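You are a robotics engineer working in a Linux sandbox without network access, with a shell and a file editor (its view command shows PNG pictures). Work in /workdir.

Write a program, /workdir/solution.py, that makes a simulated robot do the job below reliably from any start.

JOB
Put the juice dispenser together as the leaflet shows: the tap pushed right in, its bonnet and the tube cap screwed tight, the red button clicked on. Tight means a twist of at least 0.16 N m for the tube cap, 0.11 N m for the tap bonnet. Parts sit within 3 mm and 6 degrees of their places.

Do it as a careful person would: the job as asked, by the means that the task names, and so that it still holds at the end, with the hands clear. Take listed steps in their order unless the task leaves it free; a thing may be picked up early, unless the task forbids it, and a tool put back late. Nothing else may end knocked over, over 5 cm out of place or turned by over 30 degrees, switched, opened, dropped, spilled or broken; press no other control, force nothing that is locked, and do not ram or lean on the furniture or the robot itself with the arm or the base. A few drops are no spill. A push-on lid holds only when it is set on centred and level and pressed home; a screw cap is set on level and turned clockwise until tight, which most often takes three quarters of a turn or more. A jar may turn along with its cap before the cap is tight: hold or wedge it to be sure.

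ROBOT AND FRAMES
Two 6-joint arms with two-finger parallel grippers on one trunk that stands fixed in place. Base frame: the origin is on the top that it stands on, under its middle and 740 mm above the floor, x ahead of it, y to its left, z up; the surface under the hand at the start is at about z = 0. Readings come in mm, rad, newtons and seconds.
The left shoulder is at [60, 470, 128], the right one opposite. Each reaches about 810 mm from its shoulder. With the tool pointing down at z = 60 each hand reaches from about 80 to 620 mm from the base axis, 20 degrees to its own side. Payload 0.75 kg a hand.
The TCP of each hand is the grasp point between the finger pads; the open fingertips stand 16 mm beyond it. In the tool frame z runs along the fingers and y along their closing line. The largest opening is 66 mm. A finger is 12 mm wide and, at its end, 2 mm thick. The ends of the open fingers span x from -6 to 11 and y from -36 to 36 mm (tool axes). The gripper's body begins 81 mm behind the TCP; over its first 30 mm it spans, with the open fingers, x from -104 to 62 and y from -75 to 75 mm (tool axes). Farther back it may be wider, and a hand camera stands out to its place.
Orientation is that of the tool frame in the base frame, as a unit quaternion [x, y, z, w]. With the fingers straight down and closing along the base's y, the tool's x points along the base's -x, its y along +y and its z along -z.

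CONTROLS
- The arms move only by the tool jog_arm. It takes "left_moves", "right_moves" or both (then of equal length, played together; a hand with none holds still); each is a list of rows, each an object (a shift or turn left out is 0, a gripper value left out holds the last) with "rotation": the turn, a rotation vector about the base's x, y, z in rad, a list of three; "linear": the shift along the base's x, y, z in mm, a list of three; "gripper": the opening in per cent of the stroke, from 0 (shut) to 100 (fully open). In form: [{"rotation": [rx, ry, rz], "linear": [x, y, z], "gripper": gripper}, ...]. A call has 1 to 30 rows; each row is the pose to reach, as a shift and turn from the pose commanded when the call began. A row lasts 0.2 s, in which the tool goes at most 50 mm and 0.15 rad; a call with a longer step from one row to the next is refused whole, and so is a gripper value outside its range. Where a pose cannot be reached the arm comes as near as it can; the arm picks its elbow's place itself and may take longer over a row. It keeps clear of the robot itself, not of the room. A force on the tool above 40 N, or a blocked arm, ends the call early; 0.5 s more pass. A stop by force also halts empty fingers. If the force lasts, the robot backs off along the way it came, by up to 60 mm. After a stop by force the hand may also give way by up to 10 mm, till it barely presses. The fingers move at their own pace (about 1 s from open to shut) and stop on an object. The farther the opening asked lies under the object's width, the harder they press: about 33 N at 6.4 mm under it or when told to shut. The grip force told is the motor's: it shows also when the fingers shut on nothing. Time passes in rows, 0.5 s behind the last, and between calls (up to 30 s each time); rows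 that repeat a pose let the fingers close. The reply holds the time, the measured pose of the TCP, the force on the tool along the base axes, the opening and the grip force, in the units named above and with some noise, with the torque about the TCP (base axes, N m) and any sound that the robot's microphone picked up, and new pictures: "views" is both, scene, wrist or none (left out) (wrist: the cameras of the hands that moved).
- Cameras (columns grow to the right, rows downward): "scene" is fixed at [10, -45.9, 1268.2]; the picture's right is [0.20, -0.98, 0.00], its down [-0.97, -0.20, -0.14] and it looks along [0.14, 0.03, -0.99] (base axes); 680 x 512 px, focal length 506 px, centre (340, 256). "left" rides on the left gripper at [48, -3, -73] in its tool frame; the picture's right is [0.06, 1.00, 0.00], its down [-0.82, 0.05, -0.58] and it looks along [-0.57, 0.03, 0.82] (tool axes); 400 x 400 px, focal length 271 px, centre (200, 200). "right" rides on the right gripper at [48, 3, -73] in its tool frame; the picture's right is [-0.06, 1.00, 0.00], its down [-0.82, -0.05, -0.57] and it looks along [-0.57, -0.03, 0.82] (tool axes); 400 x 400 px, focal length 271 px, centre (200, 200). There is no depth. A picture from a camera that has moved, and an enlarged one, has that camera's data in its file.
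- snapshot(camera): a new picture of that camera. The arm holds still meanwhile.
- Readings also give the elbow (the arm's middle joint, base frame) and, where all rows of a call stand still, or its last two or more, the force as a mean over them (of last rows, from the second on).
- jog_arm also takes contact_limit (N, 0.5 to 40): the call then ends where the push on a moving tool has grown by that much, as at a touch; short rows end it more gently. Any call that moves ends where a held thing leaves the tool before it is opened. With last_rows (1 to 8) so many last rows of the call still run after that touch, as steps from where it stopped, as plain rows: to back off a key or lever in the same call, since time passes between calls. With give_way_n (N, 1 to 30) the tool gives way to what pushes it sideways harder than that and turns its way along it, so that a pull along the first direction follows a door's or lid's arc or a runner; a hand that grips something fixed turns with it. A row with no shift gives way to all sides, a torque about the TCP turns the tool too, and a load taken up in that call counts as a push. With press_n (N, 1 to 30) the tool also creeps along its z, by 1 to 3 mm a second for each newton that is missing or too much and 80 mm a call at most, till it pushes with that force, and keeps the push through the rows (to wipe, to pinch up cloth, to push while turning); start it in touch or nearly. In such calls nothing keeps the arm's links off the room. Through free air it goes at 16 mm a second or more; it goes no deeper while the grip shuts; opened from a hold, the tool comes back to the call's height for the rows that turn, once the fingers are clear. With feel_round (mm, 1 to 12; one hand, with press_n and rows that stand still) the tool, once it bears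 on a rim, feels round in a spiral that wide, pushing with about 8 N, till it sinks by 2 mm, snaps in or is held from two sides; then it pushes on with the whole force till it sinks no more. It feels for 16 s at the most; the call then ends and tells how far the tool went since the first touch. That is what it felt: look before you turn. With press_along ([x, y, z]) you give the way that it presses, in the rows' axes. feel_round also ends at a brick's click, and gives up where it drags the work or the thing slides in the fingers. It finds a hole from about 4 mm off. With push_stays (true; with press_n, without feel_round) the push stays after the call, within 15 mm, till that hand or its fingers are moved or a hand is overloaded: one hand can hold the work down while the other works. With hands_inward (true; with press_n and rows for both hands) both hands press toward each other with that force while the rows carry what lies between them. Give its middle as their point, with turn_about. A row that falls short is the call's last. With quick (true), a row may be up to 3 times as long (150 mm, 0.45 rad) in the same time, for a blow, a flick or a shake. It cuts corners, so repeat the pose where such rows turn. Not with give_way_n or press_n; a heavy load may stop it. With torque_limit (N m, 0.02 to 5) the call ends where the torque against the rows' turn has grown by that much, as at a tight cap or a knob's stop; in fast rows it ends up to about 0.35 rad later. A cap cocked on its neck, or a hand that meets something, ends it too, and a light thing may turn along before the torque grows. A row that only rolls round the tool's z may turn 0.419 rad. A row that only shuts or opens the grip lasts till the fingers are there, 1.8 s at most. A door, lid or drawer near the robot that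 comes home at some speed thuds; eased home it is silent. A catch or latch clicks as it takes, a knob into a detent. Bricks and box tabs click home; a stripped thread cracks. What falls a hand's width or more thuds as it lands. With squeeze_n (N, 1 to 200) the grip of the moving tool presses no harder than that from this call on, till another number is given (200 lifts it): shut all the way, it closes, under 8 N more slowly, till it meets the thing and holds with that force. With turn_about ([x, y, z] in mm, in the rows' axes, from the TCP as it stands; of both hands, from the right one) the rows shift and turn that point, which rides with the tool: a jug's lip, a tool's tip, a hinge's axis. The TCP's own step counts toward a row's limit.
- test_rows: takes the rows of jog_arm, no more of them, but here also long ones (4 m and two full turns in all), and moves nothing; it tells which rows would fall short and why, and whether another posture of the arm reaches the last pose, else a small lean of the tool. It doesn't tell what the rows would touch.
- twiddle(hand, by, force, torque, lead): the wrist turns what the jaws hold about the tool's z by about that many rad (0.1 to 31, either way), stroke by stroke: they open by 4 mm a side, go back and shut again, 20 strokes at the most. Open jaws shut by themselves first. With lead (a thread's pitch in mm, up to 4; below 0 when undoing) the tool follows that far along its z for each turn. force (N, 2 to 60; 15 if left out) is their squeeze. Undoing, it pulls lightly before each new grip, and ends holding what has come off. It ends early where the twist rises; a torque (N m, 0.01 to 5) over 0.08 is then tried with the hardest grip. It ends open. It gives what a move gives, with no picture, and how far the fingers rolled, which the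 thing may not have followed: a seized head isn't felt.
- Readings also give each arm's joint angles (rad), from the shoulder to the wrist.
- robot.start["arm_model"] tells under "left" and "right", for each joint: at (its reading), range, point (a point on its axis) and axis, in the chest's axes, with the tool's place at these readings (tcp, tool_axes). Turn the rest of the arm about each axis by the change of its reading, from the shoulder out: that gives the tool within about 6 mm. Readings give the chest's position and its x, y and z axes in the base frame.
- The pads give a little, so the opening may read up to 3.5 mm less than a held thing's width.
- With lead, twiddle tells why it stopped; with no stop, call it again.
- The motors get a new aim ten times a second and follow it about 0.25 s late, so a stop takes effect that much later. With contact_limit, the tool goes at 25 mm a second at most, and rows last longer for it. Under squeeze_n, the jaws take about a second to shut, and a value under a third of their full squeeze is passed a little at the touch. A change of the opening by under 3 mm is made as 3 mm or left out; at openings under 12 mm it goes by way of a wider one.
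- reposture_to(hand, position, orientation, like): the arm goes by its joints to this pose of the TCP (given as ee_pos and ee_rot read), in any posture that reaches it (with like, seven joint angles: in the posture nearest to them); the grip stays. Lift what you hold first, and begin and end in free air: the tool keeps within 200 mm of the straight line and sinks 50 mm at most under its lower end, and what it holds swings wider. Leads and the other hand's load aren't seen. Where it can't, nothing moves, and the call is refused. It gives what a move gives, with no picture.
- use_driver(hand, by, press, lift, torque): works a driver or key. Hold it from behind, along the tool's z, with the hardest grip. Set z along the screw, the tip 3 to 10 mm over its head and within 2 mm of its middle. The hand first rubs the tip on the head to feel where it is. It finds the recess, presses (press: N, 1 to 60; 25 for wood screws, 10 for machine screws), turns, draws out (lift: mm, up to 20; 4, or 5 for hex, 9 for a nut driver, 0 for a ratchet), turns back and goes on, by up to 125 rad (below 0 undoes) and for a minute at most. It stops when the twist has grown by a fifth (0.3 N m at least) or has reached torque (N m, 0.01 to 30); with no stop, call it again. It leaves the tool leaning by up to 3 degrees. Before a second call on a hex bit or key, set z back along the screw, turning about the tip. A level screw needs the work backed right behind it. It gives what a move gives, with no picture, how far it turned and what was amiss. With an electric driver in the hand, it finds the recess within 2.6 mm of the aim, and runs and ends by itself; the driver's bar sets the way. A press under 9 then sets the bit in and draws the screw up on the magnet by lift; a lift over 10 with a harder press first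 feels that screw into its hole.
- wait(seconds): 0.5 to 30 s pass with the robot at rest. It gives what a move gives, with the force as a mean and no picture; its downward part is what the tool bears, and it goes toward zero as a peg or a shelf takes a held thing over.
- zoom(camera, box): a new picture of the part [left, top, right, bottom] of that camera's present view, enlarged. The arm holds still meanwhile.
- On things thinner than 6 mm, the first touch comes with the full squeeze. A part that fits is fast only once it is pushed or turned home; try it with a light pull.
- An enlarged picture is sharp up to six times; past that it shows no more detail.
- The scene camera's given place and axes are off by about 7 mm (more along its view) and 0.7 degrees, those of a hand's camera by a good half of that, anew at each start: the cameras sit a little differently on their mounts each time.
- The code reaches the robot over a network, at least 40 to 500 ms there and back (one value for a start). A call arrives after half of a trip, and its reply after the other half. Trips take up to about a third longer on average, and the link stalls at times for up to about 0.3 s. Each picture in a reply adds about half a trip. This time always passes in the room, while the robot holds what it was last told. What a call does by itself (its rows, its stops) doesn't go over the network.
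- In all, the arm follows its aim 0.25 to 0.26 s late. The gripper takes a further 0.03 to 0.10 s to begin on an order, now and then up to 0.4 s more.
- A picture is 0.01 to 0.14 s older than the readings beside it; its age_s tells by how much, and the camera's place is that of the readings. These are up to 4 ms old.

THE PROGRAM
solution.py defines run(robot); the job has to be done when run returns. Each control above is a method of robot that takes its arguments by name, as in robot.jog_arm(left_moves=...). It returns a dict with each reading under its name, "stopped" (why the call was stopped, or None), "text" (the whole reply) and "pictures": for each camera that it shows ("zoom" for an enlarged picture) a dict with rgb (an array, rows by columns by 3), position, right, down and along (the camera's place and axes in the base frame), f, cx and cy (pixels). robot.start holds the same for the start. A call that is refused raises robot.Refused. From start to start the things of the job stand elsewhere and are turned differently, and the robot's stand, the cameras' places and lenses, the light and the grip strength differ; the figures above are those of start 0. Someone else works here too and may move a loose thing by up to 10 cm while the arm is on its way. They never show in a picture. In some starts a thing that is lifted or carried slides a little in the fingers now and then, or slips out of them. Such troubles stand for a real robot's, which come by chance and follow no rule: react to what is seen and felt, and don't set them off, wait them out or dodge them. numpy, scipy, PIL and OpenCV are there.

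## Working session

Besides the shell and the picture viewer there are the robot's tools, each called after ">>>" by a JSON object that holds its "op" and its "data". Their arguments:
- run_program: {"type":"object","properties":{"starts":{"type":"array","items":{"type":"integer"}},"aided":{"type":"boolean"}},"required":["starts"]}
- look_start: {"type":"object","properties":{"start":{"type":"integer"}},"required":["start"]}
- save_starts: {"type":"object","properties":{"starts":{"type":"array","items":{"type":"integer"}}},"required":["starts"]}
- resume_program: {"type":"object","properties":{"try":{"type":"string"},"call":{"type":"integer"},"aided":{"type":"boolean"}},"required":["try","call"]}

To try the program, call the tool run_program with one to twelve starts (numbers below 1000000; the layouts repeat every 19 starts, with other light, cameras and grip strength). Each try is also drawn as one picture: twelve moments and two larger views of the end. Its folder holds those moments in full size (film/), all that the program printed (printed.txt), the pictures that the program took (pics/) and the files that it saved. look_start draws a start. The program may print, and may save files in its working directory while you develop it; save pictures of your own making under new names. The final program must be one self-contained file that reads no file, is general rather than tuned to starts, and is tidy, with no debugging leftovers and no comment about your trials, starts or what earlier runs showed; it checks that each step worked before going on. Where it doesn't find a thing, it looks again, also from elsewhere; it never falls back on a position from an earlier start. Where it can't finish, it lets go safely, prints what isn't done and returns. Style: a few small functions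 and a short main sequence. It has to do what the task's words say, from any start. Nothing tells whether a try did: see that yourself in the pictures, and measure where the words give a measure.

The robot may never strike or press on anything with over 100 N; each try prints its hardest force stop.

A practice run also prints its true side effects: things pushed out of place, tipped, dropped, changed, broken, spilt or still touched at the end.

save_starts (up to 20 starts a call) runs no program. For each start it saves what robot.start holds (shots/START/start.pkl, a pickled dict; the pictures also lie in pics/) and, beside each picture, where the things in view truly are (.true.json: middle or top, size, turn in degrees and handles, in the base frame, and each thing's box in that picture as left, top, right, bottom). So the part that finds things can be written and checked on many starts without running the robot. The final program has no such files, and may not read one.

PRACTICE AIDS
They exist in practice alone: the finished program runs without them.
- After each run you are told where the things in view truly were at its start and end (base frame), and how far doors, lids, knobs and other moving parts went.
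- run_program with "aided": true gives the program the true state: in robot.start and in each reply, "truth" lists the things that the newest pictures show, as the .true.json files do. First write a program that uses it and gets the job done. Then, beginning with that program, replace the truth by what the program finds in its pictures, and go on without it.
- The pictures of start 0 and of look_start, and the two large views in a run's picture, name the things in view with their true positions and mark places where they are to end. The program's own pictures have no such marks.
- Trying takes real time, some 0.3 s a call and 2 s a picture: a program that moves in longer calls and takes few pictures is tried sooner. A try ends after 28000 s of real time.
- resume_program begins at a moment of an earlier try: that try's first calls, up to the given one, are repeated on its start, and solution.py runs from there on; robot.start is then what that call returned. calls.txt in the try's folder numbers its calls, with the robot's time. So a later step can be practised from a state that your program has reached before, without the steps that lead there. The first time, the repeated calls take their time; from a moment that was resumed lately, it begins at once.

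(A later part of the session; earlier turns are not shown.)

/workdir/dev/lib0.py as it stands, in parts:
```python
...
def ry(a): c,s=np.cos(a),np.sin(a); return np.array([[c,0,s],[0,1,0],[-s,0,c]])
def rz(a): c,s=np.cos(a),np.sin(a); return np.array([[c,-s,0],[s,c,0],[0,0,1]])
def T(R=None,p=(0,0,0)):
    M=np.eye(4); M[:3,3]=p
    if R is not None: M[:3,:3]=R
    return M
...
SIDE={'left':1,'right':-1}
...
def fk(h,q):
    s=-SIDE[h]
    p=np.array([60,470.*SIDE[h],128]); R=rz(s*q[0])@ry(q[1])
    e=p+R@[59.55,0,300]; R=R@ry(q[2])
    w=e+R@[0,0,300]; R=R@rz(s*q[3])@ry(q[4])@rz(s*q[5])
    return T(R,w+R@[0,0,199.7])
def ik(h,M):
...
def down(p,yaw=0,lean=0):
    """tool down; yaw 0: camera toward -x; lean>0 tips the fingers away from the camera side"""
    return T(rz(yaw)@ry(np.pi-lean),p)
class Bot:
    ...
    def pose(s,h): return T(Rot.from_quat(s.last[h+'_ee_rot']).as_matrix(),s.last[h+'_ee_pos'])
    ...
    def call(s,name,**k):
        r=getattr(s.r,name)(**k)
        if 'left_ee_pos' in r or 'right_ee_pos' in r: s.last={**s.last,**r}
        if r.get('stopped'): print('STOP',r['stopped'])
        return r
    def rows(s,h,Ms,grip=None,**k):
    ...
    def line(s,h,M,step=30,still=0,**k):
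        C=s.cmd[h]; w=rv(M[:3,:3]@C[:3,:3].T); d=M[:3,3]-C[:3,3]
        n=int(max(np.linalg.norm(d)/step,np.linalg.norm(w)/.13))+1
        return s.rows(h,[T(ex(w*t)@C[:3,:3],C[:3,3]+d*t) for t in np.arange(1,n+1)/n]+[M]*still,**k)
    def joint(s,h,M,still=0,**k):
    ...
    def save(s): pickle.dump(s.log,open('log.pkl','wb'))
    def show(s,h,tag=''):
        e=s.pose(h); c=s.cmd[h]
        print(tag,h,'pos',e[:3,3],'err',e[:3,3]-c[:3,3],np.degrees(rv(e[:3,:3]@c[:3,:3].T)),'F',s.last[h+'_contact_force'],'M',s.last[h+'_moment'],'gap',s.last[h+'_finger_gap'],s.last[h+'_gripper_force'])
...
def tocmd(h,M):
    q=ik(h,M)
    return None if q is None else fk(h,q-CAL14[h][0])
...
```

```bash
cd /workdir; ls pics runs/003_start14/pics runs/001_start0/pics | head -120; cat dev/showlog.py dev/sheet.py dev/meas.py dev/t5.py
```

```text
pics:
a.png
b.png
c.png
lay0.png
lay12.png
lay18.png
lay6.png

runs/001_start0/pics:
000_left.json
000_left.png
000_right.json
000_right.png
000_scene.json
000_scene.png
001_zoom.json
001_zoom.png
002_zoom.json
002_zoom.png
003_zoom.json
003_zoom.png
004_zoom.json
004_zoom.png
005_zoom.json
005_zoom.png

runs/003_start14/pics:
000_left.json
000_left.png
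000_right.json
000_right.png
000_scene.json
000_scene.png
001_scene.json
001_scene.png
004_left.json
004_left.png
005_left.json
005_left.png
007_left.json
007_left.png
008_zoom.json
008_zoom.png
009_zoom.json
009_zoom.png
010_zoom.json
010_zoom.png
011_zoom.json
011_zoom.png
012_zoom.json
012_zoom.png
013_zoom.json
013_zoom.png
015_zoom.json
015_zoom.png
016_zoom.json
016_zoom.png
017_zoom.json
017_zoom.png
018_zoom.json
018_zoom.png
019_zoom.json
019_zoom.png
020_zoom.json
020_zoom.png
021_zoom.json
021_zoom.png
import sys,pickle
from vis0 import *
def show(run,idx,name='a',cols=4,scale=1.2,gamma=.7):
    log=pickle.load(open(run+'/log.pkl','rb')); ims=[]
    for i in idx:
        l=log[i]; im=cv2.resize(((l['pic']['rgb']/255.)**gamma*255).astype(np.uint8),None,fx=scale,fy=scale,interpolation=cv2.INTER_CUBIC)
        cv2.putText(im,f"{i} {l['cam']} {l['tag']}",(3,14),0,.5,(255,0,255)); ims.append(im)
    save(name,ims,cols)
if __name__=='__main__':
    log=pickle.load(open(sys.argv[1]+'/log.pkl','rb')); print([(i,l['tag'],l['pic']['rgb'].shape[0],round(l['pic']['f'])) for i,l in enumerate(log)])
    show(sys.argv[1],eval(sys.argv[2]),sys.argv[3],int(sys.argv[4]),float(sys.argv[5]))
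import sys
from PIL import Image, ImageDraw
def sheet(files,out,cols=3,scale=1.0,label=True):
    ims=[Image.open(f).convert('RGB') for f in files]
    w=max(i.width for i in ims); h=max(i.height for i in ims)
    w2,h2=int(w*scale),int(h*scale)
    rows=(len(ims)+cols-1)//cols
    W=Image.new('RGB',(w2*cols,h2*rows))
    for k,(im,f) in enumerate(zip(ims,files)):
        im=im.resize((int(im.width*scale),int(im.height*scale)),Image.LANCZOS)
        if label: ImageDraw.Draw(im).text((3,3),f.split('/')[-1][:-4],fill=(255,0,255))
        W.paste(im,(w2*(k%cols),h2*(k//cols)))
    W.save(out)
if __name__=='__main__':
    sheet(sys.argv[4:],sys.argv[1],int(sys.argv[2]),float(sys.argv[3]))
from vis0 import *
import inspect,pickle
np.set_printoptions(precision=2,suppress=True,linewidth=200)
def measure(fn,views,Ms,par=None,fixed=(),reach=(6,5,4,3,3,2,2,1.5,1.5),sigs=None,psig=3):
    par={**{k:v.default for k,v in inspect.signature(fn).parameters.items()},**(par or {})}
    keys=[k for k in par if k not in fixed]; Ms=list(Ms); M0=list(Ms); p0=dict(par)
    for L in reach:
        m=fn(**par); mp=[fn(**{**par,k:par[k]+1e-4}) for k in keys]
        A=np.eye(len(keys))/psig**2; bb=-np.array([par[k]-p0[k] for k in keys])/psig**2; back=[]; scs=[]
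        for i,(view,M) in enumerate(zip(views,Ms)):
            eye=inv(M)[:3,3]; step=4.0137*np.linalg.norm(M[:3,3])/view.f
            P,D,K=outline(m,eye,step,True); X=ap(M,P); X[:,2]=np.maximum(X[:,2],1)
            uv,n=view.normals(X,D@M[:3,:3].T); ok=view.free(uv)&~hidden(m,eye,P)&(X[:,2]>10)
            dP=[]
            for q in mp:
                o=outline(q,eye,step,True)[0]
                dP.append((o-P)[ok]/1e-4 if o.shape==P.shape else 0*P[ok])
            P,X,uv,n=P[ok],X[ok],uv[ok],n[ok]
            off,w=view.snap(uv,n,L); w=w/(1+(off/(.5*L))**2)**2; scs.append((w*np.exp(-.5*(off/.7)**2)).mean())
            g=np.c_[n,-(n*X[:,:2]).sum(1)/X[:,2]]*view.f/X[:,2:]@M[:3,:3]
            J=np.c_[g,np.cross(P,g)]; Q=np.stack([(g*d).sum(1) for d in dP],1)
            Pi=np.diag(1/np.array(sigs[i] if sigs else (30,30,30,.2,.2,.2))**2); E=inv(M0[i])@M; e=np.r_[E[:3,3],rv(E)]
            Hi=np.linalg.inv((J*w[:,None]).T@J+Pi); B=(J*w[:,None]).T@Q; c=J.T@(w*off)-Pi@e
            A+=(Q*w[:,None]).T@Q-B.T@Hi@B; bb+=Q.T@(w*off)-B.T@Hi@c; back.append((Hi,B,c))
        x=np.linalg.solve(A,bb)
        for k,d in zip(keys,x): par[k]+=d
        for i,(Hi,B,c) in enumerate(back):
            y=Hi@(c-B@x); Ms[i]=Ms[i]@T(ex(y[3:]),y[:3])
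    print({k:round(float(v),2) for k,v in par.items()}); print('sd',dict(zip(keys,np.sqrt(np.diag(np.linalg.inv(A))).round(2).tolist()))); print('score',np.array(scs))
    return par,Ms
def locate(v,m,M,R=70,**k):
    return max((fit(v,m,c,**k) for _,c in shifts(v,m,M,R)),key=lambda r:r[1])
from meas import *
from lib0 import *
log=pickle.load(open('../runs/005_start14/log.pkl','rb'))
def toolpose(rd,h):
    q=np.delete(rd[h+'_joint angles'],2); tool=T(Rot.from_quat(rd[h+'_ee_rot']).as_matrix(),rd[h+'_ee_pos'])
    return tool, tool@inv(fk(h,q))@fk(h,q+CAL14[h][0])
def cview(l):
    h=l['cam']; v=View(l['pic']); tool,true=toolpose(l['read'],h)
    v.mount=T(None,CAL14[h][1])@inv(tool)@v.pose
    v.pose=true@v.mount
    return v
def rect(v,O,ex_,ey_,xr,yr,s=4,grid=10):
    xs=np.arange(xr[0],xr[1],1/s); ys=np.arange(yr[0],yr[1],1/s)
    P=np.array(O)+xs[None,:,None]*np.array(ex_)+ys[:,None,None]*np.array(ey_)
    uv=v.px(ap(inv(v.pose),P)).astype(np.float32)
    im=cv2.remap(((v.rgb/255.)**.55*255).astype(np.uint8),uv[...,0],uv[...,1],cv2.INTER_CUBIC)
    ov=im.copy()
    for x in np.arange(np.ceil(xr[0]/grid)*grid,xr[1],grid):
        u=int((x-xr[0])*s); cv2.line(ov,(u,0),(u,len(ys)),(0,255,255) if x else (255,0,0)); cv2.putText(im,'%d'%x,(u+1,10),0,.33,(255,0,0))
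    for y in np.arange(np.ceil(yr[0]/grid)*grid,yr[1],grid):
        u=int((y-yr[0])*s); cv2.line(ov,(0,u),(len(xs),u),(0,255,255) if y else (255,0,0)); cv2.putText(im,'%d'%y,(1,u-1),0,.33,(255,0,0))
    return cv2.addWeighted(im,.75,ov,.25,0)
if __name__=='__main__':
    ims=[]
    for i,a in((31,0),(33,1)):
        v=cview(log[i]); M=toolpose(log[i]['read'],'right')[1]
        ims.append(rect(v,M[:3,3],M[:3,a],-M[:3,2],(-120,100),(-30,170)))
    save('a',ims)
    ims=[]
    for i in(0,2,3,6,8,9):
        l=log[i]; v=cview(l); h=l['cam']; gap=l['read'][h+'_finger_gap']
        m=[Line([[-25,s*gap/2,-50],[-6,s*gap/2,16],[6,s*gap/2,16],[25,s*gap/2,-50]]) for s in(-1,1)]
        ims.append(draw(v,m,inv(v.mount),1.6)); print(gap)
    save('b',ims)
```

```bash
cd /workdir; python3 dev/sheet.py pics/a.png 2 1.0 runs/001_start0/pics/00[2345]_zoom.png
```

```text
(no output)
```

View /workdir/pics/a.png

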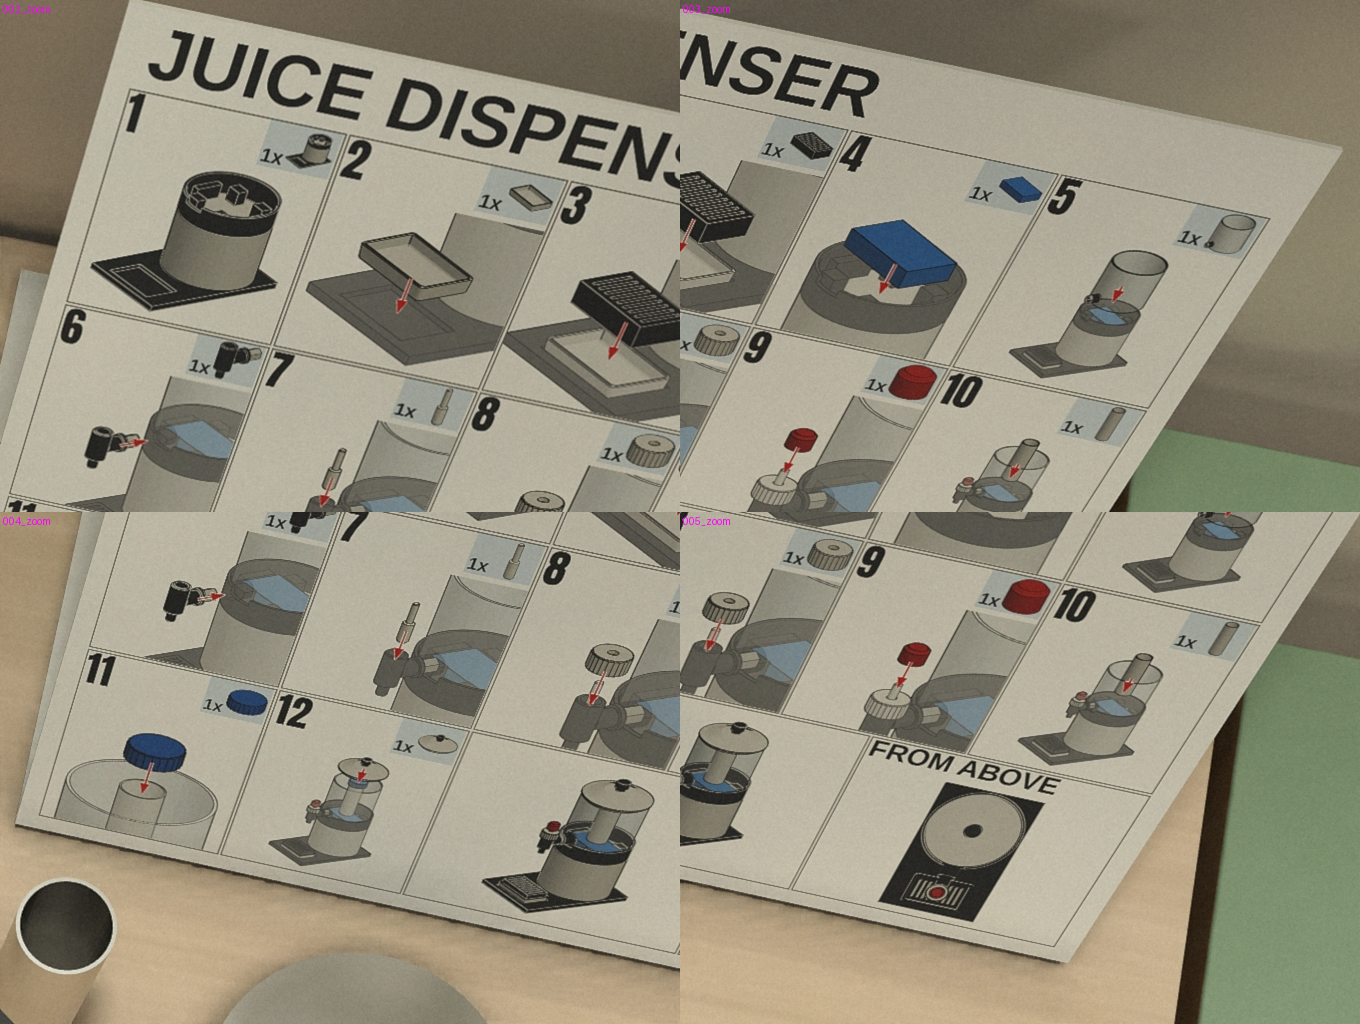

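```bash
cd /workdir; cat > solution.py <<'E'
import sys; sys.path.insert(0,'/workdir/dev')
from lib0 import *
def run(robot):
    b=Bot(robot); h='right'
    def st():
        r=b.call('snapshot',camera='scene'); print([t for t in r['truth'] if 'stand' in t['name']])
    b.joint('left',down([300,380,300]))
    S=T(rz(np.radians(-85)),[269,-43,0])
    G=S@T(rz(np.pi/2)@ry(np.pi),[69,44,147+4])
    U=G.copy(); U[2,3]+=60
    b.joint(h,tocmd(h,U),grip=35,still=2); b.show(h)
    b.line(h,tocmd(h,G@T(None,[0,0,-2])),step=10,still=3); b.show(h)
    b.rows(h,[b.cmd[h]],grip=0); b.show(h,'shut')
    for i in range(6):
        r=b.line(h,T(None,[20,5,0])@b.cmd[h],step=5,still=2); b.show(h,'drag'); print(r.get('right_mean force'))
    st()
    b.line(h,T(None,[-20,0,0])@b.cmd[h],step=5,still=2)
    b.rows(h,[b.cmd[h]],grip=35); b.show(h,'open')
    b.line(h,T(None,[0,0,60])@b.cmd[h],step=20,still=2); b.show(h,'up')
    st()
    b.save()
E
```

```text
(no output)
```

>>> {"op": "run_program", "data": {"starts": [14], "aided": true}}

```text
start 14: the program ran to its end; ended at 28 s after 15 calls; force stops 0; side effects: none; picture: runs/008_start14/film.png
truly, at the start (base frame, mm): dispenser stand middle [269.0, -43.0, 74.0], turned -85.0 degrees; drip pan middle [344.0, 381.0, 8.0], turned -143.0 degrees; drip grid middle [107.0, 125.0, 11.0], turned 68.0 degrees; cooling block middle [223.0, 166.0, 11.0], turned 90.0 degrees; juice tank middle [410.0, 187.0, 60.0], turned 43.0 degrees; tap body middle [68.0, -171.0, 12.0], turned 151.0 degrees; valve plunger middle [201.0, -357.0, 35.0], turned -92.0 degrees; ice tube middle [409.0, -200.0, 60.0], turned -179.0 degrees; tank lid middle [351.0, -351.0, 24.0], turned -2.0 degrees; tap bonnet middle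 [249.0, -226.0, 8.0], turned -167.0 degrees; tap button middle [331.0, -503.0, 8.0], turned 84.0 degrees; tube cap middle [341.0, -228.0, 8.0], turned -107.0 degrees; tap holder middle [223.0, -323.0, 14.0], turned -92.0 degrees; leaflet middle [568.0, -354.0, 133.0], turned -89.0 degrees
truly, at the end (base frame, mm): dispenser stand middle [352.0, -70.0, 74.0], turned -49.0 degrees; drip pan middle [344.0, 381.0, 8.0], turned -143.0 degrees; drip grid middle [107.0, 125.0, 11.0], turned 68.0 degrees; cooling block middle [223.0, 166.0, 11.0], turned 90.0 degrees; juice tank middle [410.0, 187.0, 60.0], turned 43.0 degrees; tap body middle [68.0, -171.0, 12.0], turned 151.0 degrees; valve plunger middle [201.0, -357.0, 35.0], turned -92.0 degrees; ice tube middle [409.0, -200.0, 60.0], turned -179.0 degrees; tank lid middle [351.0, -351.0, 24.0], turned -2.0 degrees; tap bonnet middle [249.0, -226.0, 8.0], turned -167.0 degrees; tap button middle [331.0, -503.0, 8.0], turned 84.0 degrees; tube cap middle [341.0, -228.0, 8.0], turned -107.0 degrees; leaflet middle [568.0, -354.0, 133.0], turned -89.0 degrees; tap holder middle [223.0, -323.0, 14.0], turned -92.0 degrees
 right pos [ 320.6 -113.9  210.2] err [-1.93 -3.09 -1.61] [-0.29  0.28  0.19] F [-4.3, -6.0, -2.6] M [-0.1, 0.18, 0.06] gap 23.4 0.1
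 right pos [ 322.8 -111.4  156.7] err [ 0.28 -0.8   2.9 ] [ 0.19 -0.3  -0.12] F [0.6, 1.2, 2.9] M [-0.13, 0.13, -0.02] gap 23.4 0.1
shut right pos [ 321.9 -107.6  156.4] err [-0.62  3.    2.6 ] [ 0.94 -0.75 -1.23] F [1.9, 3.2, 5.1] M [0.17, -0.13, -0.26] gap 5.5 32.5
drag right pos [ 334.6 -108.3  154.9] err [-7.92 -2.7   1.1 ] [-0.93  0.69  0.86] F [-11.8, -15.0, 3.9] M [0.12, 0.05, 0.06] gap 5.5 33.3
[-12.83, -15.66, 3.6]
drag right pos [ 356.1 -106.7  154.7] err [-6.42 -6.1   0.9 ] [-1.31  0.58  2.12] F [-12.6, -18.4, 4.3] M [0.09, 0.07, 0.38] gap 5.9 33.1
[-13.09, -17.8, 4.33]
drag right pos [ 375.9 -100.6  154.5] err [-6.62 -5.    0.7 ] [-1.21  0.71  2.58] F [-14.0, -17.7, 4.9] M [0.04, 0.15, 0.46] gap 7.0 32.8
[-14.51, -17.65, 4.39]
drag right pos [399.1 -98.8 154.7] err [-3.42 -8.2   0.9 ] [-1.32  0.59  2.57] F [-14.1, -18.8, 3.5] M [0.13, 0.02, 0.57] gap 9.0 33.2
[-13.73, -18.52, 3.83]
drag right pos [420.5 -94.2 154.9] err [-2.02 -8.6   1.1 ] [-1.45  0.7   2.91] F [-13.6, -20.9, 3.9] M [-0.02, 0.19, 0.67] gap 10.9 33.0
[-14.84, -19.48, 3.3]
drag right pos [437.8 -87.3 156.3] err [-4.72 -6.7   2.5 ] [-1.36  0.84  3.49] F [-17.2, -21.6, 5.8] M [-0.23, 0.31, 0.69] gap 12.5 33.1
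[-16.87, -20.77, 5.04]
[{'name': 'dispenser stand', 'centre': [353.0, -68.0, 77.0], 'size': [148.0, 236.0, 147.0], 'yaw': -49.0, 'tilt': 2, 'foot_top_z': [0.0, 154.0]}]
open right pos [431.5 -88.5 151.5] err [ 8.98 -7.9  -2.3 ] [-0.46 -0.59 -0.94] F [3.9, 1.5, 7.1] M [0.07, 0.06, 0.08] gap 23.0 0.5
up right pos [421.5 -81.  210.9] err [-1.02 -0.4  -2.9 ] [-0.17 -0.09 -0.02] F [-8.3, -9.7, -5.1] M [0.13, -0.16, -0.04] gap 22.6 0.0
[{'name': 'dispenser stand', 'centre': [352.0, -70.0, 74.0], 'size': [148.0, 236.0, 147.0], 'yaw': -49.0, 'tilt': 0, 'foot_top_z': [0.0, 147.0]}]
```

```bash
cd /workdir; cat > solution.py <<'E'
import sys; sys.path.insert(0,'/workdir/dev')
from lib0 import *
def run(robot):
    b=Bot(robot); out=[]
    for h,p in(('right',[330,-200,230]),('left',[400,120,230])):
        M=down(p,SIDE[h]*-.8+np.pi,-.1)
        if ik(h,M) is None: M=down(p,SIDE[h]*-.8,.1)
        b.joint(h,M,still=3); q0=ik(h,M)
        def go(q,n=3,tag=''):
            C=b.cmd[h]; M=fk(h,q)
            b.line(h,M,still=n-1)
            out.append((h,tag,b.last['time_s'],q,b.q(h),b.pose(h),b.last[h+'_contact_force'],b.last[h+'_moment']))
        sg=np.array([1,1,-1,1,1,1])
        for d in list(range(0,6))+list(range(4,-6,-1))+list(range(-4,1)):
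            go(q0+sg*np.radians(.6*d),2,'step')
        go(q0+sg*np.radians(4),1,'far')
        for i in range(5):
            b.call('wait',seconds=.5*2**i); out.append((h,'wait',b.last['time_s'],q0+sg*np.radians(4),b.q(h),b.pose(h),b.last[h+'_contact_force'],b.last[h+'_moment']))
    pickle.dump(out,open('out.pkl','wb'))
    for h,tag,t,q,r,P,F,Mo in out: print(h,tag,t,np.degrees(q-r),np.degrees(r-out[0 if h=='right' else len(out)//2][4]),F,Mo)
E
```

```text
(no output)
```

>>> {"op": "run_program", "data": {"starts": [14,33,3]}}

```text
start 14: the program ran to its end; ended at 104 s after 56 calls; force stops 0; side effects: none; picture: runs/009_start14/film.png
truly, at the start (base frame, mm): dispenser stand middle [269.0, -43.0, 74.0], turned -85.0 degrees; drip pan middle [344.0, 381.0, 8.0], turned -143.0 degrees; drip grid middle [107.0, 125.0, 11.0], turned 68.0 degrees; cooling block middle [223.0, 166.0, 11.0], turned 90.0 degrees; juice tank middle [410.0, 187.0, 60.0], turned 43.0 degrees; tap body middle [68.0, -171.0, 12.0], turned 151.0 degrees; valve plunger middle [201.0, -357.0, 35.0], turned -92.0 degrees; ice tube middle [409.0, -200.0, 60.0], turned -179.0 degrees; tank lid middle [351.0, -351.0, 24.0], turned -2.0 degrees; tap bonnet middle [249.0, -226.0, 8.0], turned -167.0 degrees; tap button middle [331.0, -503.0, 8.0], turned 84.0 degrees; tube cap middle [341.0, -228.0, 8.0], turned -107.0 degrees; tap holder middle [223.0, -323.0, 14.0], turned -92.0 degrees; leaflet middle [568.0, -354.0, 133.0], turned -89.0 degrees
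truly, at the end (base frame, mm): dispenser stand middle [269.0, -43.0, 74.0], turned -85.0 degrees; drip pan middle [344.0, 381.0, 8.0], turned -143.0 degrees; drip grid middle [107.0, 125.0, 11.0], turned 68.0 degrees; cooling block middle [223.0, 166.0, 11.0], turned 90.0 degrees; juice tank middle [410.0, 187.0, 60.0], turned 43.0 degrees; tap body middle [68.0, -171.0, 12.0], turned 151.0 degrees; valve plunger middle [201.0, -357.0, 35.0], turned -92.0 degrees; ice tube middle [409.0, -200.0, 60.0], turned -179.0 degrees; tank lid middle [351.0, -351.0, 24.0], turned -2.0 degrees; tap bonnet middle [249.0, -226.0, 8.0], turned -167.0 degrees; tap button middle [331.0, -503.0, 8.0], turned 84.0 degrees; tube cap middle [341.0, -228.0, 8.0], turned -107.0 degrees; tap holder middle [223.0, -323.0, 14.0], turned -92.0 degrees; leaflet middle [568.0, -354.0, 133.0], turned -89.0 degrees
1.6   2.12  1.89] [4.3, -5.8, 1.5] [0.05, 0.03, -0.01]
left step 66.3 [ 0.05 -1.34 -0.08 -0.29  0.19 -0.01] [ 1.38  2.98 -2.52  1.32  1.55  1.49] [7.9, -8.3, 4.2] [0.09, 0.15, 0.01]
left step 67.6 [-0.09 -1.77  0.29 -0.09 -0.18 -0.09] [ 0.92  2.81 -2.29  0.52  1.32  0.97] [6.2, -6.4, 2.1] [0.0, 0.07, 0.0]
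left step 69.0 [ 0.05 -1.45 -0.02 -0.29  0.31  0.17] [ 0.17  1.89 -1.38  0.11  0.23  0.11] [6.4, -5.3, 2.5] [-0.08, 0.01, 0.0]
left step 70.2 [-0.15 -1.65  0.29  0.09 -0.06 -0.03] [-0.23  1.49 -1.09 -0.86  0.   -0.29] [8.4, -8.5, 2.7] [0.08, 0.17, 0.0]
left step 71.5 [-0.06 -1.34 -0.09 -0.28  0.31  0.11] [-0.92  0.57 -0.11 -1.09 -0.97 -1.03] [6.4, -6.5, 2.2] [-0.02, 0.05, -0.01]
left step 72.8 [-0.14 -1.36 -0.12 -0.2   0.11  0.08] [-1.43  0.    0.52 -1.78 -1.38 -1.6 ] [8.7, -7.6, 3.7] [0.08, 0.14, 0.01]
left step 74.1 [-0.17 -1.22 -0.2  -0.22  0.2   0.11] [-2.01 -0.74  1.2  -2.35 -2.06 -2.23] [7.6, -8.8, 4.3] [0.06, 0.15, -0.03]
left step 75.4 [-0.08 -1.25 -0.29 -0.08  0.52  0.2 ] [-2.69 -1.32  1.89 -3.09 -2.98 -2.92] [8.1, -7.6, 3.4] [0.05, 0.16, -0.05]
left step 76.6 [ 0.11 -0.53 -1.01  0.12  0.6   0.29] [-2.29 -1.43  2.01 -2.69 -2.46 -2.41] [-2.9, 1.5, -4.0] [-0.07, -0.16, 0.0]
left step 77.9 [-0.09  0.07 -0.98  0.32  0.63  0.08] [-1.49 -1.43  1.38 -2.29 -1.89 -1.6 ] [-6.2, 5.0, -4.2] [-0.1, -0.11, -0.05]
left step 79.3 [ 0.05  0.55 -1.29  0.12  0.6  -0.  ] [-1.03 -1.32  1.09 -1.49 -1.26 -0.92] [-5.5, 5.6, -5.1] [-0.07, -0.09, 0.01]
left step 80.6 [ 0.02  0.47 -1.32  0.32  0.74 -0.09] [-0.4  -0.63  0.52 -1.09 -0.8  -0.23] [-5.5, 6.5, -4.8] [-0.07, -0.16, 0.02]
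left step 81.8 [ 0.22  0.55 -1.29  0.    0.71  0.28] [ 0.   -0.11 -0.11 -0.17 -0.17  0.  ] [-6.4, 6.7, -3.1] [-0.06, -0.15, 0.03]
left far 83.3 [-0.25  0.43 -1.39  0.39  0.81  0.21] [ 4.47  4.01 -4.01  3.44  3.72  4.07] [-5.8, 7.3, -3.0] [-0.06, -0.14, 0.03]
left wait 84.7 [-0.25  0.37 -1.22  0.22  0.7  -0.02] [ 4.47  4.07 -4.18  3.61  3.84  4.3 ] [-2.8, 2.9, -0.9] [-0.01, -0.05, -0.01]
left wait 86.6 [-0.25  0.37 -1.22  0.22  0.7  -0.02] [ 4.47  4.07 -4.18  3.61  3.84  4.3 ] [-3.6, 3.6, -1.8] [0.04, -0.03, 0.03]
left wait 89.6 [-0.25  0.37 -1.22  0.22  0.7  -0.02] [ 4.47  4.07 -4.18  3.61  3.84  4.3 ] [-2.5, 3.0, -2.3] [0.0, -0.06, -0.04]
left wait 94.4 [-0.25  0.37 -1.22  0.22  0.7  -0.02] [ 4.47  4.07 -4.18  3.61  3.84  4.3 ] [-3.0, 2.0, -1.8] [0.03, -0.04, 0.02]
left wait 103.3 [-0.25  0.37 -1.22  0.22  0.7  -0.02] [ 4.47  4.07 -4.18  3.61  3.84  4.3 ] [-2.5, 3.0, -1.7] [-0.01, -0.07, -0.01]

start 33: the program ran to its end; ended at 83 s after 56 calls; force stops 0; side effects: none; picture: runs/009_start33/film.png
truly, at the start (base frame, mm): dispenser stand middle [269.0, -43.0, 74.0], turned -85.0 degrees; drip pan middle [344.0, 381.0, 8.0], turned -143.0 degrees; drip grid middle [107.0, 125.0, 11.0], turned 68.0 degrees; cooling block middle [223.0, 166.0, 11.0], turned 90.0 degrees; juice tank middle [410.0, 187.0, 60.0], turned 43.0 degrees; tap body middle [68.0, -171.0, 12.0], turned 151.0 degrees; valve plunger middle [201.0, -357.0, 35.0], turned -92.0 degrees; ice tube middle [409.0, -200.0, 60.0], turned -179.0 degrees; tank lid middle [351.0, -351.0, 24.0], turned -2.0 degrees; tap bonnet middle [249.0, -226.0, 8.0], turned -167.0 degrees; tap button middle [331.0, -503.0, 8.0], turned 84.0 degrees; tube cap middle [341.0, -228.0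, 8.0], turned -107.0 degrees; tap holder middle [223.0, -323.0, 14.0], turned -92.0 degrees; leaflet middle [568.0, -354.0, 133.0], turned -89.0 degrees
truly, at the end (base frame, mm): dispenser stand middle [269.0, -43.0, 74.0], turned -85.0 degrees; drip pan middle [344.0, 381.0, 8.0], turned -143.0 degrees; drip grid middle [107.0, 125.0, 11.0], turned 68.0 degrees; cooling block middle [223.0, 166.0, 11.0], turned 90.0 degrees; juice tank middle [410.0, 187.0, 60.0], turned 43.0 degrees; tap body middle [68.0, -171.0, 12.0], turned 151.0 degrees; valve plunger middle [201.0, -357.0, 35.0], turned -92.0 degrees; ice tube middle [409.0, -200.0, 60.0], turned -179.0 degrees; tank lid middle [351.0, -351.0, 24.0], turned -2.0 degrees; tap bonnet middle [249.0, -226.0, 8.0], turned -167.0 degrees; tap button middle [331.0, -503.0, 8.0], turned 84.0 degrees; tube cap middle [341.0, -228.0, 8.0], turned -107.0 degrees; tap holder middle [223.0, -323.0, 14.0], turned -92.0 degrees; leaflet middle [568.0, -354.0, 133.0], turned -89.0 degrees
 2.12  1.55] [5.6, -6.5, 2.6] [-0.03, 0.04, 0.02]
left step 52.4 [ 0.51 -1.46  0.9  -1.32 -1.18  0.51] [ 1.2   1.89 -2.52  1.32  2.01  0.86] [3.7, -5.4, 1.4] [-0.06, -0.01, 0.01]
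left step 53.3 [ 0.31 -1.66  1.32 -1.18 -1.38  0.42] [ 0.8   1.49 -2.35  0.57  1.6   0.34] [8.9, -9.8, 3.5] [0.06, 0.18, -0.01]
left step 54.3 [ 0.34 -1.57  1.18 -1.2  -1.41  0.11] [ 0.17  0.8  -1.6   0.    1.03  0.06] [8.5, -8.1, 4.2] [0.06, 0.17, 0.01]
left step 55.2 [ 0.42 -1.77  1.49 -1.29 -1.61  0.31] [-0.52  0.4  -1.32 -0.52  0.63 -0.74] [6.3, -6.7, 3.0] [0.03, 0.06, -0.04]
left step 56.1 [ 0.51 -1.62  1.4  -1.37 -1.46  0.51] [-1.2  -0.34 -0.63 -1.03 -0.11 -1.55] [8.8, -7.6, 3.5] [0.06, 0.15, 0.01]
left step 57.1 [ 0.54 -1.36  0.97 -1.51 -1.2   0.6 ] [-1.83 -1.2   0.4  -1.49 -0.97 -2.23] [9.0, -7.4, 4.0] [0.06, 0.14, -0.03]
left step 58.0 [ 0.34 -1.45  1.23 -1.43 -1.29  0.52] [-2.23 -1.72  0.74 -2.18 -1.49 -2.75] [7.6, -7.1, 3.5] [0.06, 0.12, -0.06]
left step 59.0 [ 0.43 -1.25  0.68 -1.4  -0.97  0.49] [-2.92 -2.52  1.89 -2.81 -2.41 -3.32] [9.0, -7.2, 3.3] [0.1, 0.19, -0.01]
left step 59.9 [ 0.63 -0.65  0.2  -1.02 -0.77  0.69] [-2.52 -2.52  1.78 -2.58 -2.01 -2.92] [-0.6, 2.3, -4.0] [-0.08, -0.1, -0.01]
left step 60.9 [ 0.71 -0.05  0.11 -1.11 -0.8   0.6 ] [-2.01 -2.52  1.26 -1.89 -1.38 -2.23] [-3.8, 5.0, -3.3] [-0.09, -0.13, -0.02]
left step 62.0 [ 0.51  0.27  0.2  -1.2  -0.89  0.57] [-1.2  -2.23  0.57 -1.2  -0.69 -1.6 ] [-6.4, 6.8, -5.3] [-0.07, -0.13, 0.01]
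left step 63.0 [ 0.54  0.07  0.4  -0.89 -0.98  0.48] [-0.63 -1.43 -0.23 -0.92  0.   -0.92] [-6.0, 6.0, -5.4] [-0.09, -0.09, -0.02]
left step 63.9 [ 0.62  0.26  0.32 -1.09 -0.89  0.39] [-0.11 -1.03 -0.74 -0.11  0.52 -0.23] [-6.5, 6.6, -3.2] [-0.05, -0.13, 0.01]
left far 64.8 [ 0.15  0.43 -0.3  -0.58 -0.56  0.21] [ 4.35  2.81 -4.13  3.38  4.18  3.95] [-6.3, 7.5, -4.7] [-0.04, -0.12, 0.01]
left wait 65.9 [ 0.15  0.14  0.33 -0.93 -0.96  0.21] [ 4.35  3.09 -4.76  3.72  4.58  3.95] [-5.9, 7.0, -4.1] [-0.11, -0.11, 0.02]
left wait 67.4 [ 0.15  0.14  0.33 -0.93 -0.96  0.21] [ 4.35  3.09 -4.76  3.72  4.58  3.95] [-6.9, 7.2, -4.6] [-0.08, -0.08, 0.0]
left wait 70.0 [ 0.15  0.14  0.33 -0.93 -0.96  0.21] [ 4.35  3.09 -4.76  3.72  4.58  3.95] [-6.9, 7.5, -5.3] [-0.1, -0.11, -0.01]
left wait 74.5 [ 0.15  0.14  0.33 -0.93 -0.96  0.21] [ 4.35  3.09 -4.76  3.72  4.58  3.95] [-7.1, 7.5, -3.8] [-0.1, -0.13, 0.04]
left wait 83.1 [ 0.15  0.14  0.33 -0.93 -0.96  0.21] [ 4.35  3.09 -4.76  3.72  4.58  3.95] [-6.9, 7.3, -3.8] [-0.1, -0.15, 0.03]

start 3: the program ran to its end; ended at 90 s after 56 calls; force stops 0; side effects: none; picture: runs/009_start3/film.png
truly, at the start (base frame, mm): dispenser stand middle [339.0, 8.0, 74.0], turned 96.0 degrees; drip pan middle [345.0, 457.0, 8.0], turned 34.0 degrees; drip grid middle [269.0, 258.0, 11.0], turned 147.0 degrees; cooling block middle [218.0, 457.0, 11.0], turned 135.0 degrees; juice tank middle [517.0, 222.0, 60.0], turned 47.0 degrees; tap body middle [86.0, -99.0, 12.0], turned -109.0 degrees; valve plunger middle [247.0, -249.0, 35.0], turned -85.0 degrees; ice tube middle [440.0, -158.0, 60.0], turned -175.0 degrees; tank lid middle [396.0, -374.0, 24.0], turned -4.0 degrees; tap bonnet middle [170.0, -170.0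, 8.0], turned -52.0 degrees; tap button middle [154.0, -333.0, 8.0], turned 81.0 degrees; tube cap middle [387.0, -258.0, 8.0], turned -176.0 degrees; tap holder middle [265.0, -213.0, 14.0], turned -85.0 degrees; leaflet middle [629.0, -250.0, 133.0], turned -90.0 degrees
truly, at the end (base frame, mm): dispenser stand middle [339.0, 8.0, 74.0], turned 96.0 degrees; drip pan middle [345.0, 457.0, 8.0], turned 34.0 degrees; drip grid middle [269.0, 258.0, 11.0], turned 147.0 degrees; cooling block middle [218.0, 457.0, 11.0], turned 135.0 degrees; juice tank middle [517.0, 222.0, 60.0], turned 47.0 degrees; tap body middle [86.0, -99.0, 12.0], turned -109.0 degrees; valve plunger middle [247.0, -249.0, 35.0], turned -85.0 degrees; ice tube middle [440.0, -158.0, 60.0], turned -175.0 degrees; tank lid middle [396.0, -374.0, 24.0], turned -4.0 degrees; tap bonnet middle [170.0, -170.0, 8.0], turned -52.0 degrees; tap button middle [154.0, -333.0, 8.0], turned 81.0 degrees; tube cap middle [387.0, -258.0, 8.0], turned -176.0 degrees; tap holder middle [265.0, -213.0, 14.0], turned -85.0 degrees; leaflet middle [629.0, -250.0, 133.0], turned -90.0 degrees
  -3.44  1.78  2.01  1.78] [7.8, -7.2, 2.8] [0.09, 0.05, -0.03]
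left step 57.3 [ 0.45 -1.74  1.3  -1.09 -1.07  0.28] [ 0.97  3.09 -2.81  1.49  1.6   1.09] [8.0, -8.2, 3.3] [0.06, 0.12, 0.0]
left step 58.3 [ 0.25 -1.94  1.38 -1.   -1.1   0.19] [ 0.57  2.69 -2.29  0.8   1.03  0.57] [8.6, -9.9, 4.4] [0.1, 0.13, 0.01]
left step 59.4 [ 0.11 -1.63  1.01 -0.8  -1.01 -0.01] [ 0.11  1.78 -1.32  0.    0.34  0.17] [7.9, -8.6, 3.6] [0.06, 0.12, -0.02]
left step 60.5 [ 0.31 -1.42  0.52 -1.12 -0.46  0.31] [-0.69  0.97 -0.23 -0.29 -0.8  -0.74] [8.0, -7.8, 3.9] [0.09, 0.16, -0.02]
left step 61.6 [ 0.23 -1.34  0.37 -1.08 -0.6   0.17] [-1.2   0.29  0.52 -0.92 -1.26 -1.2 ] [8.0, -8.1, 2.9] [0.05, 0.12, -0.03]
left step 62.6 [ 0.14 -1.25  0.23 -1.23 -0.4   0.2 ] [-1.72 -0.4   1.26 -1.38 -2.06 -1.83] [7.8, -6.7, 2.8] [0.07, 0.11, 0.03]
left step 63.7 [ 0.23 -1.16  0.31 -1.2  -0.49  0.29] [-2.41 -1.09  1.78 -2.01 -2.58 -2.52] [6.8, -7.9, 2.6] [0.07, 0.16, 0.01]
left step 64.8 [ 0.32 -1.36  0.63 -1.22 -0.8   0.32] [-3.09 -1.49  2.06 -2.58 -2.86 -3.15] [8.7, -7.1, 3.7] [0.1, 0.16, 0.0]
left step 65.8 [ 0.23 -0.76  0.03 -0.68 -0.2   0.4 ] [-2.41 -1.49  2.06 -2.52 -2.86 -2.64] [3.0, -2.9, 0.0] [-0.03, -0.06, -0.02]
left step 66.9 [ 0.43 -0.16 -0.57 -1.   -0.17  0.49] [-2.01 -1.49  2.06 -1.6  -2.29 -2.12] [-3.2, 3.2, -3.7] [-0.06, -0.14, -0.01]
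left step 68.0 [ 0.23  0.44 -0.6  -0.68 -0.26  0.28] [-1.2  -1.49  1.49 -1.32 -1.6  -1.32] [-4.4, 3.9, -1.5] [0.01, -0.1, 0.02]
left step 69.0 [ 0.54  0.58 -0.91 -1.   -0.06  0.48] [-0.92 -1.03  1.2  -0.4  -1.2  -0.92] [-7.1, 6.5, -4.0] [-0.08, -0.15, -0.01]
left step 70.1 [ 0.45  0.67 -1.   -0.92  0.14  0.39] [-0.23 -0.52  0.69  0.11 -0.8  -0.23] [-6.1, 6.6, -4.3] [-0.09, -0.15, 0.01]
left far 71.2 [ 0.33  0.08 -0.42 -0.7  -0.39  0.5 ] [ 3.9   4.07 -3.9   3.9   3.72  3.67] [-6.3, 7.5, -5.4] [-0.04, -0.11, -0.01]
left wait 72.3 [ 0.33  0.08 -0.42 -0.93 -0.39  0.27] [ 3.9   4.07 -3.9   4.13  3.72  3.9 ] [-5.2, 6.7, -3.7] [0.0, -0.05, 0.0]
left wait 74.0 [ 0.33  0.08 -0.42 -0.93 -0.39  0.27] [ 3.9   4.07 -3.9   4.13  3.72  3.9 ] [-6.3, 7.3, -3.6] [0.05, -0.03, -0.01]
left wait 76.7 [ 0.33  0.08 -0.42 -0.93 -0.39  0.27] [ 3.9   4.07 -3.9   4.13  3.72  3.9 ] [-6.0, 7.1, -3.2] [0.0, -0.01, 0.0]
left wait 81.3 [ 0.33  0.08 -0.42 -0.93 -0.39  0.27] [ 3.9   4.07 -3.9   4.13  3.72  3.9 ] [-6.3, 6.4, -2.8] [0.0, -0.03, 0.01]
left wait 90.0 [ 0.33  0.08 -0.3  -0.93 -0.39  0.27] [ 3.9   4.07 -4.01  4.13  3.72  3.9 ] [-5.8, 6.6, -3.6] [0.05, -0.04, 0.02]
```

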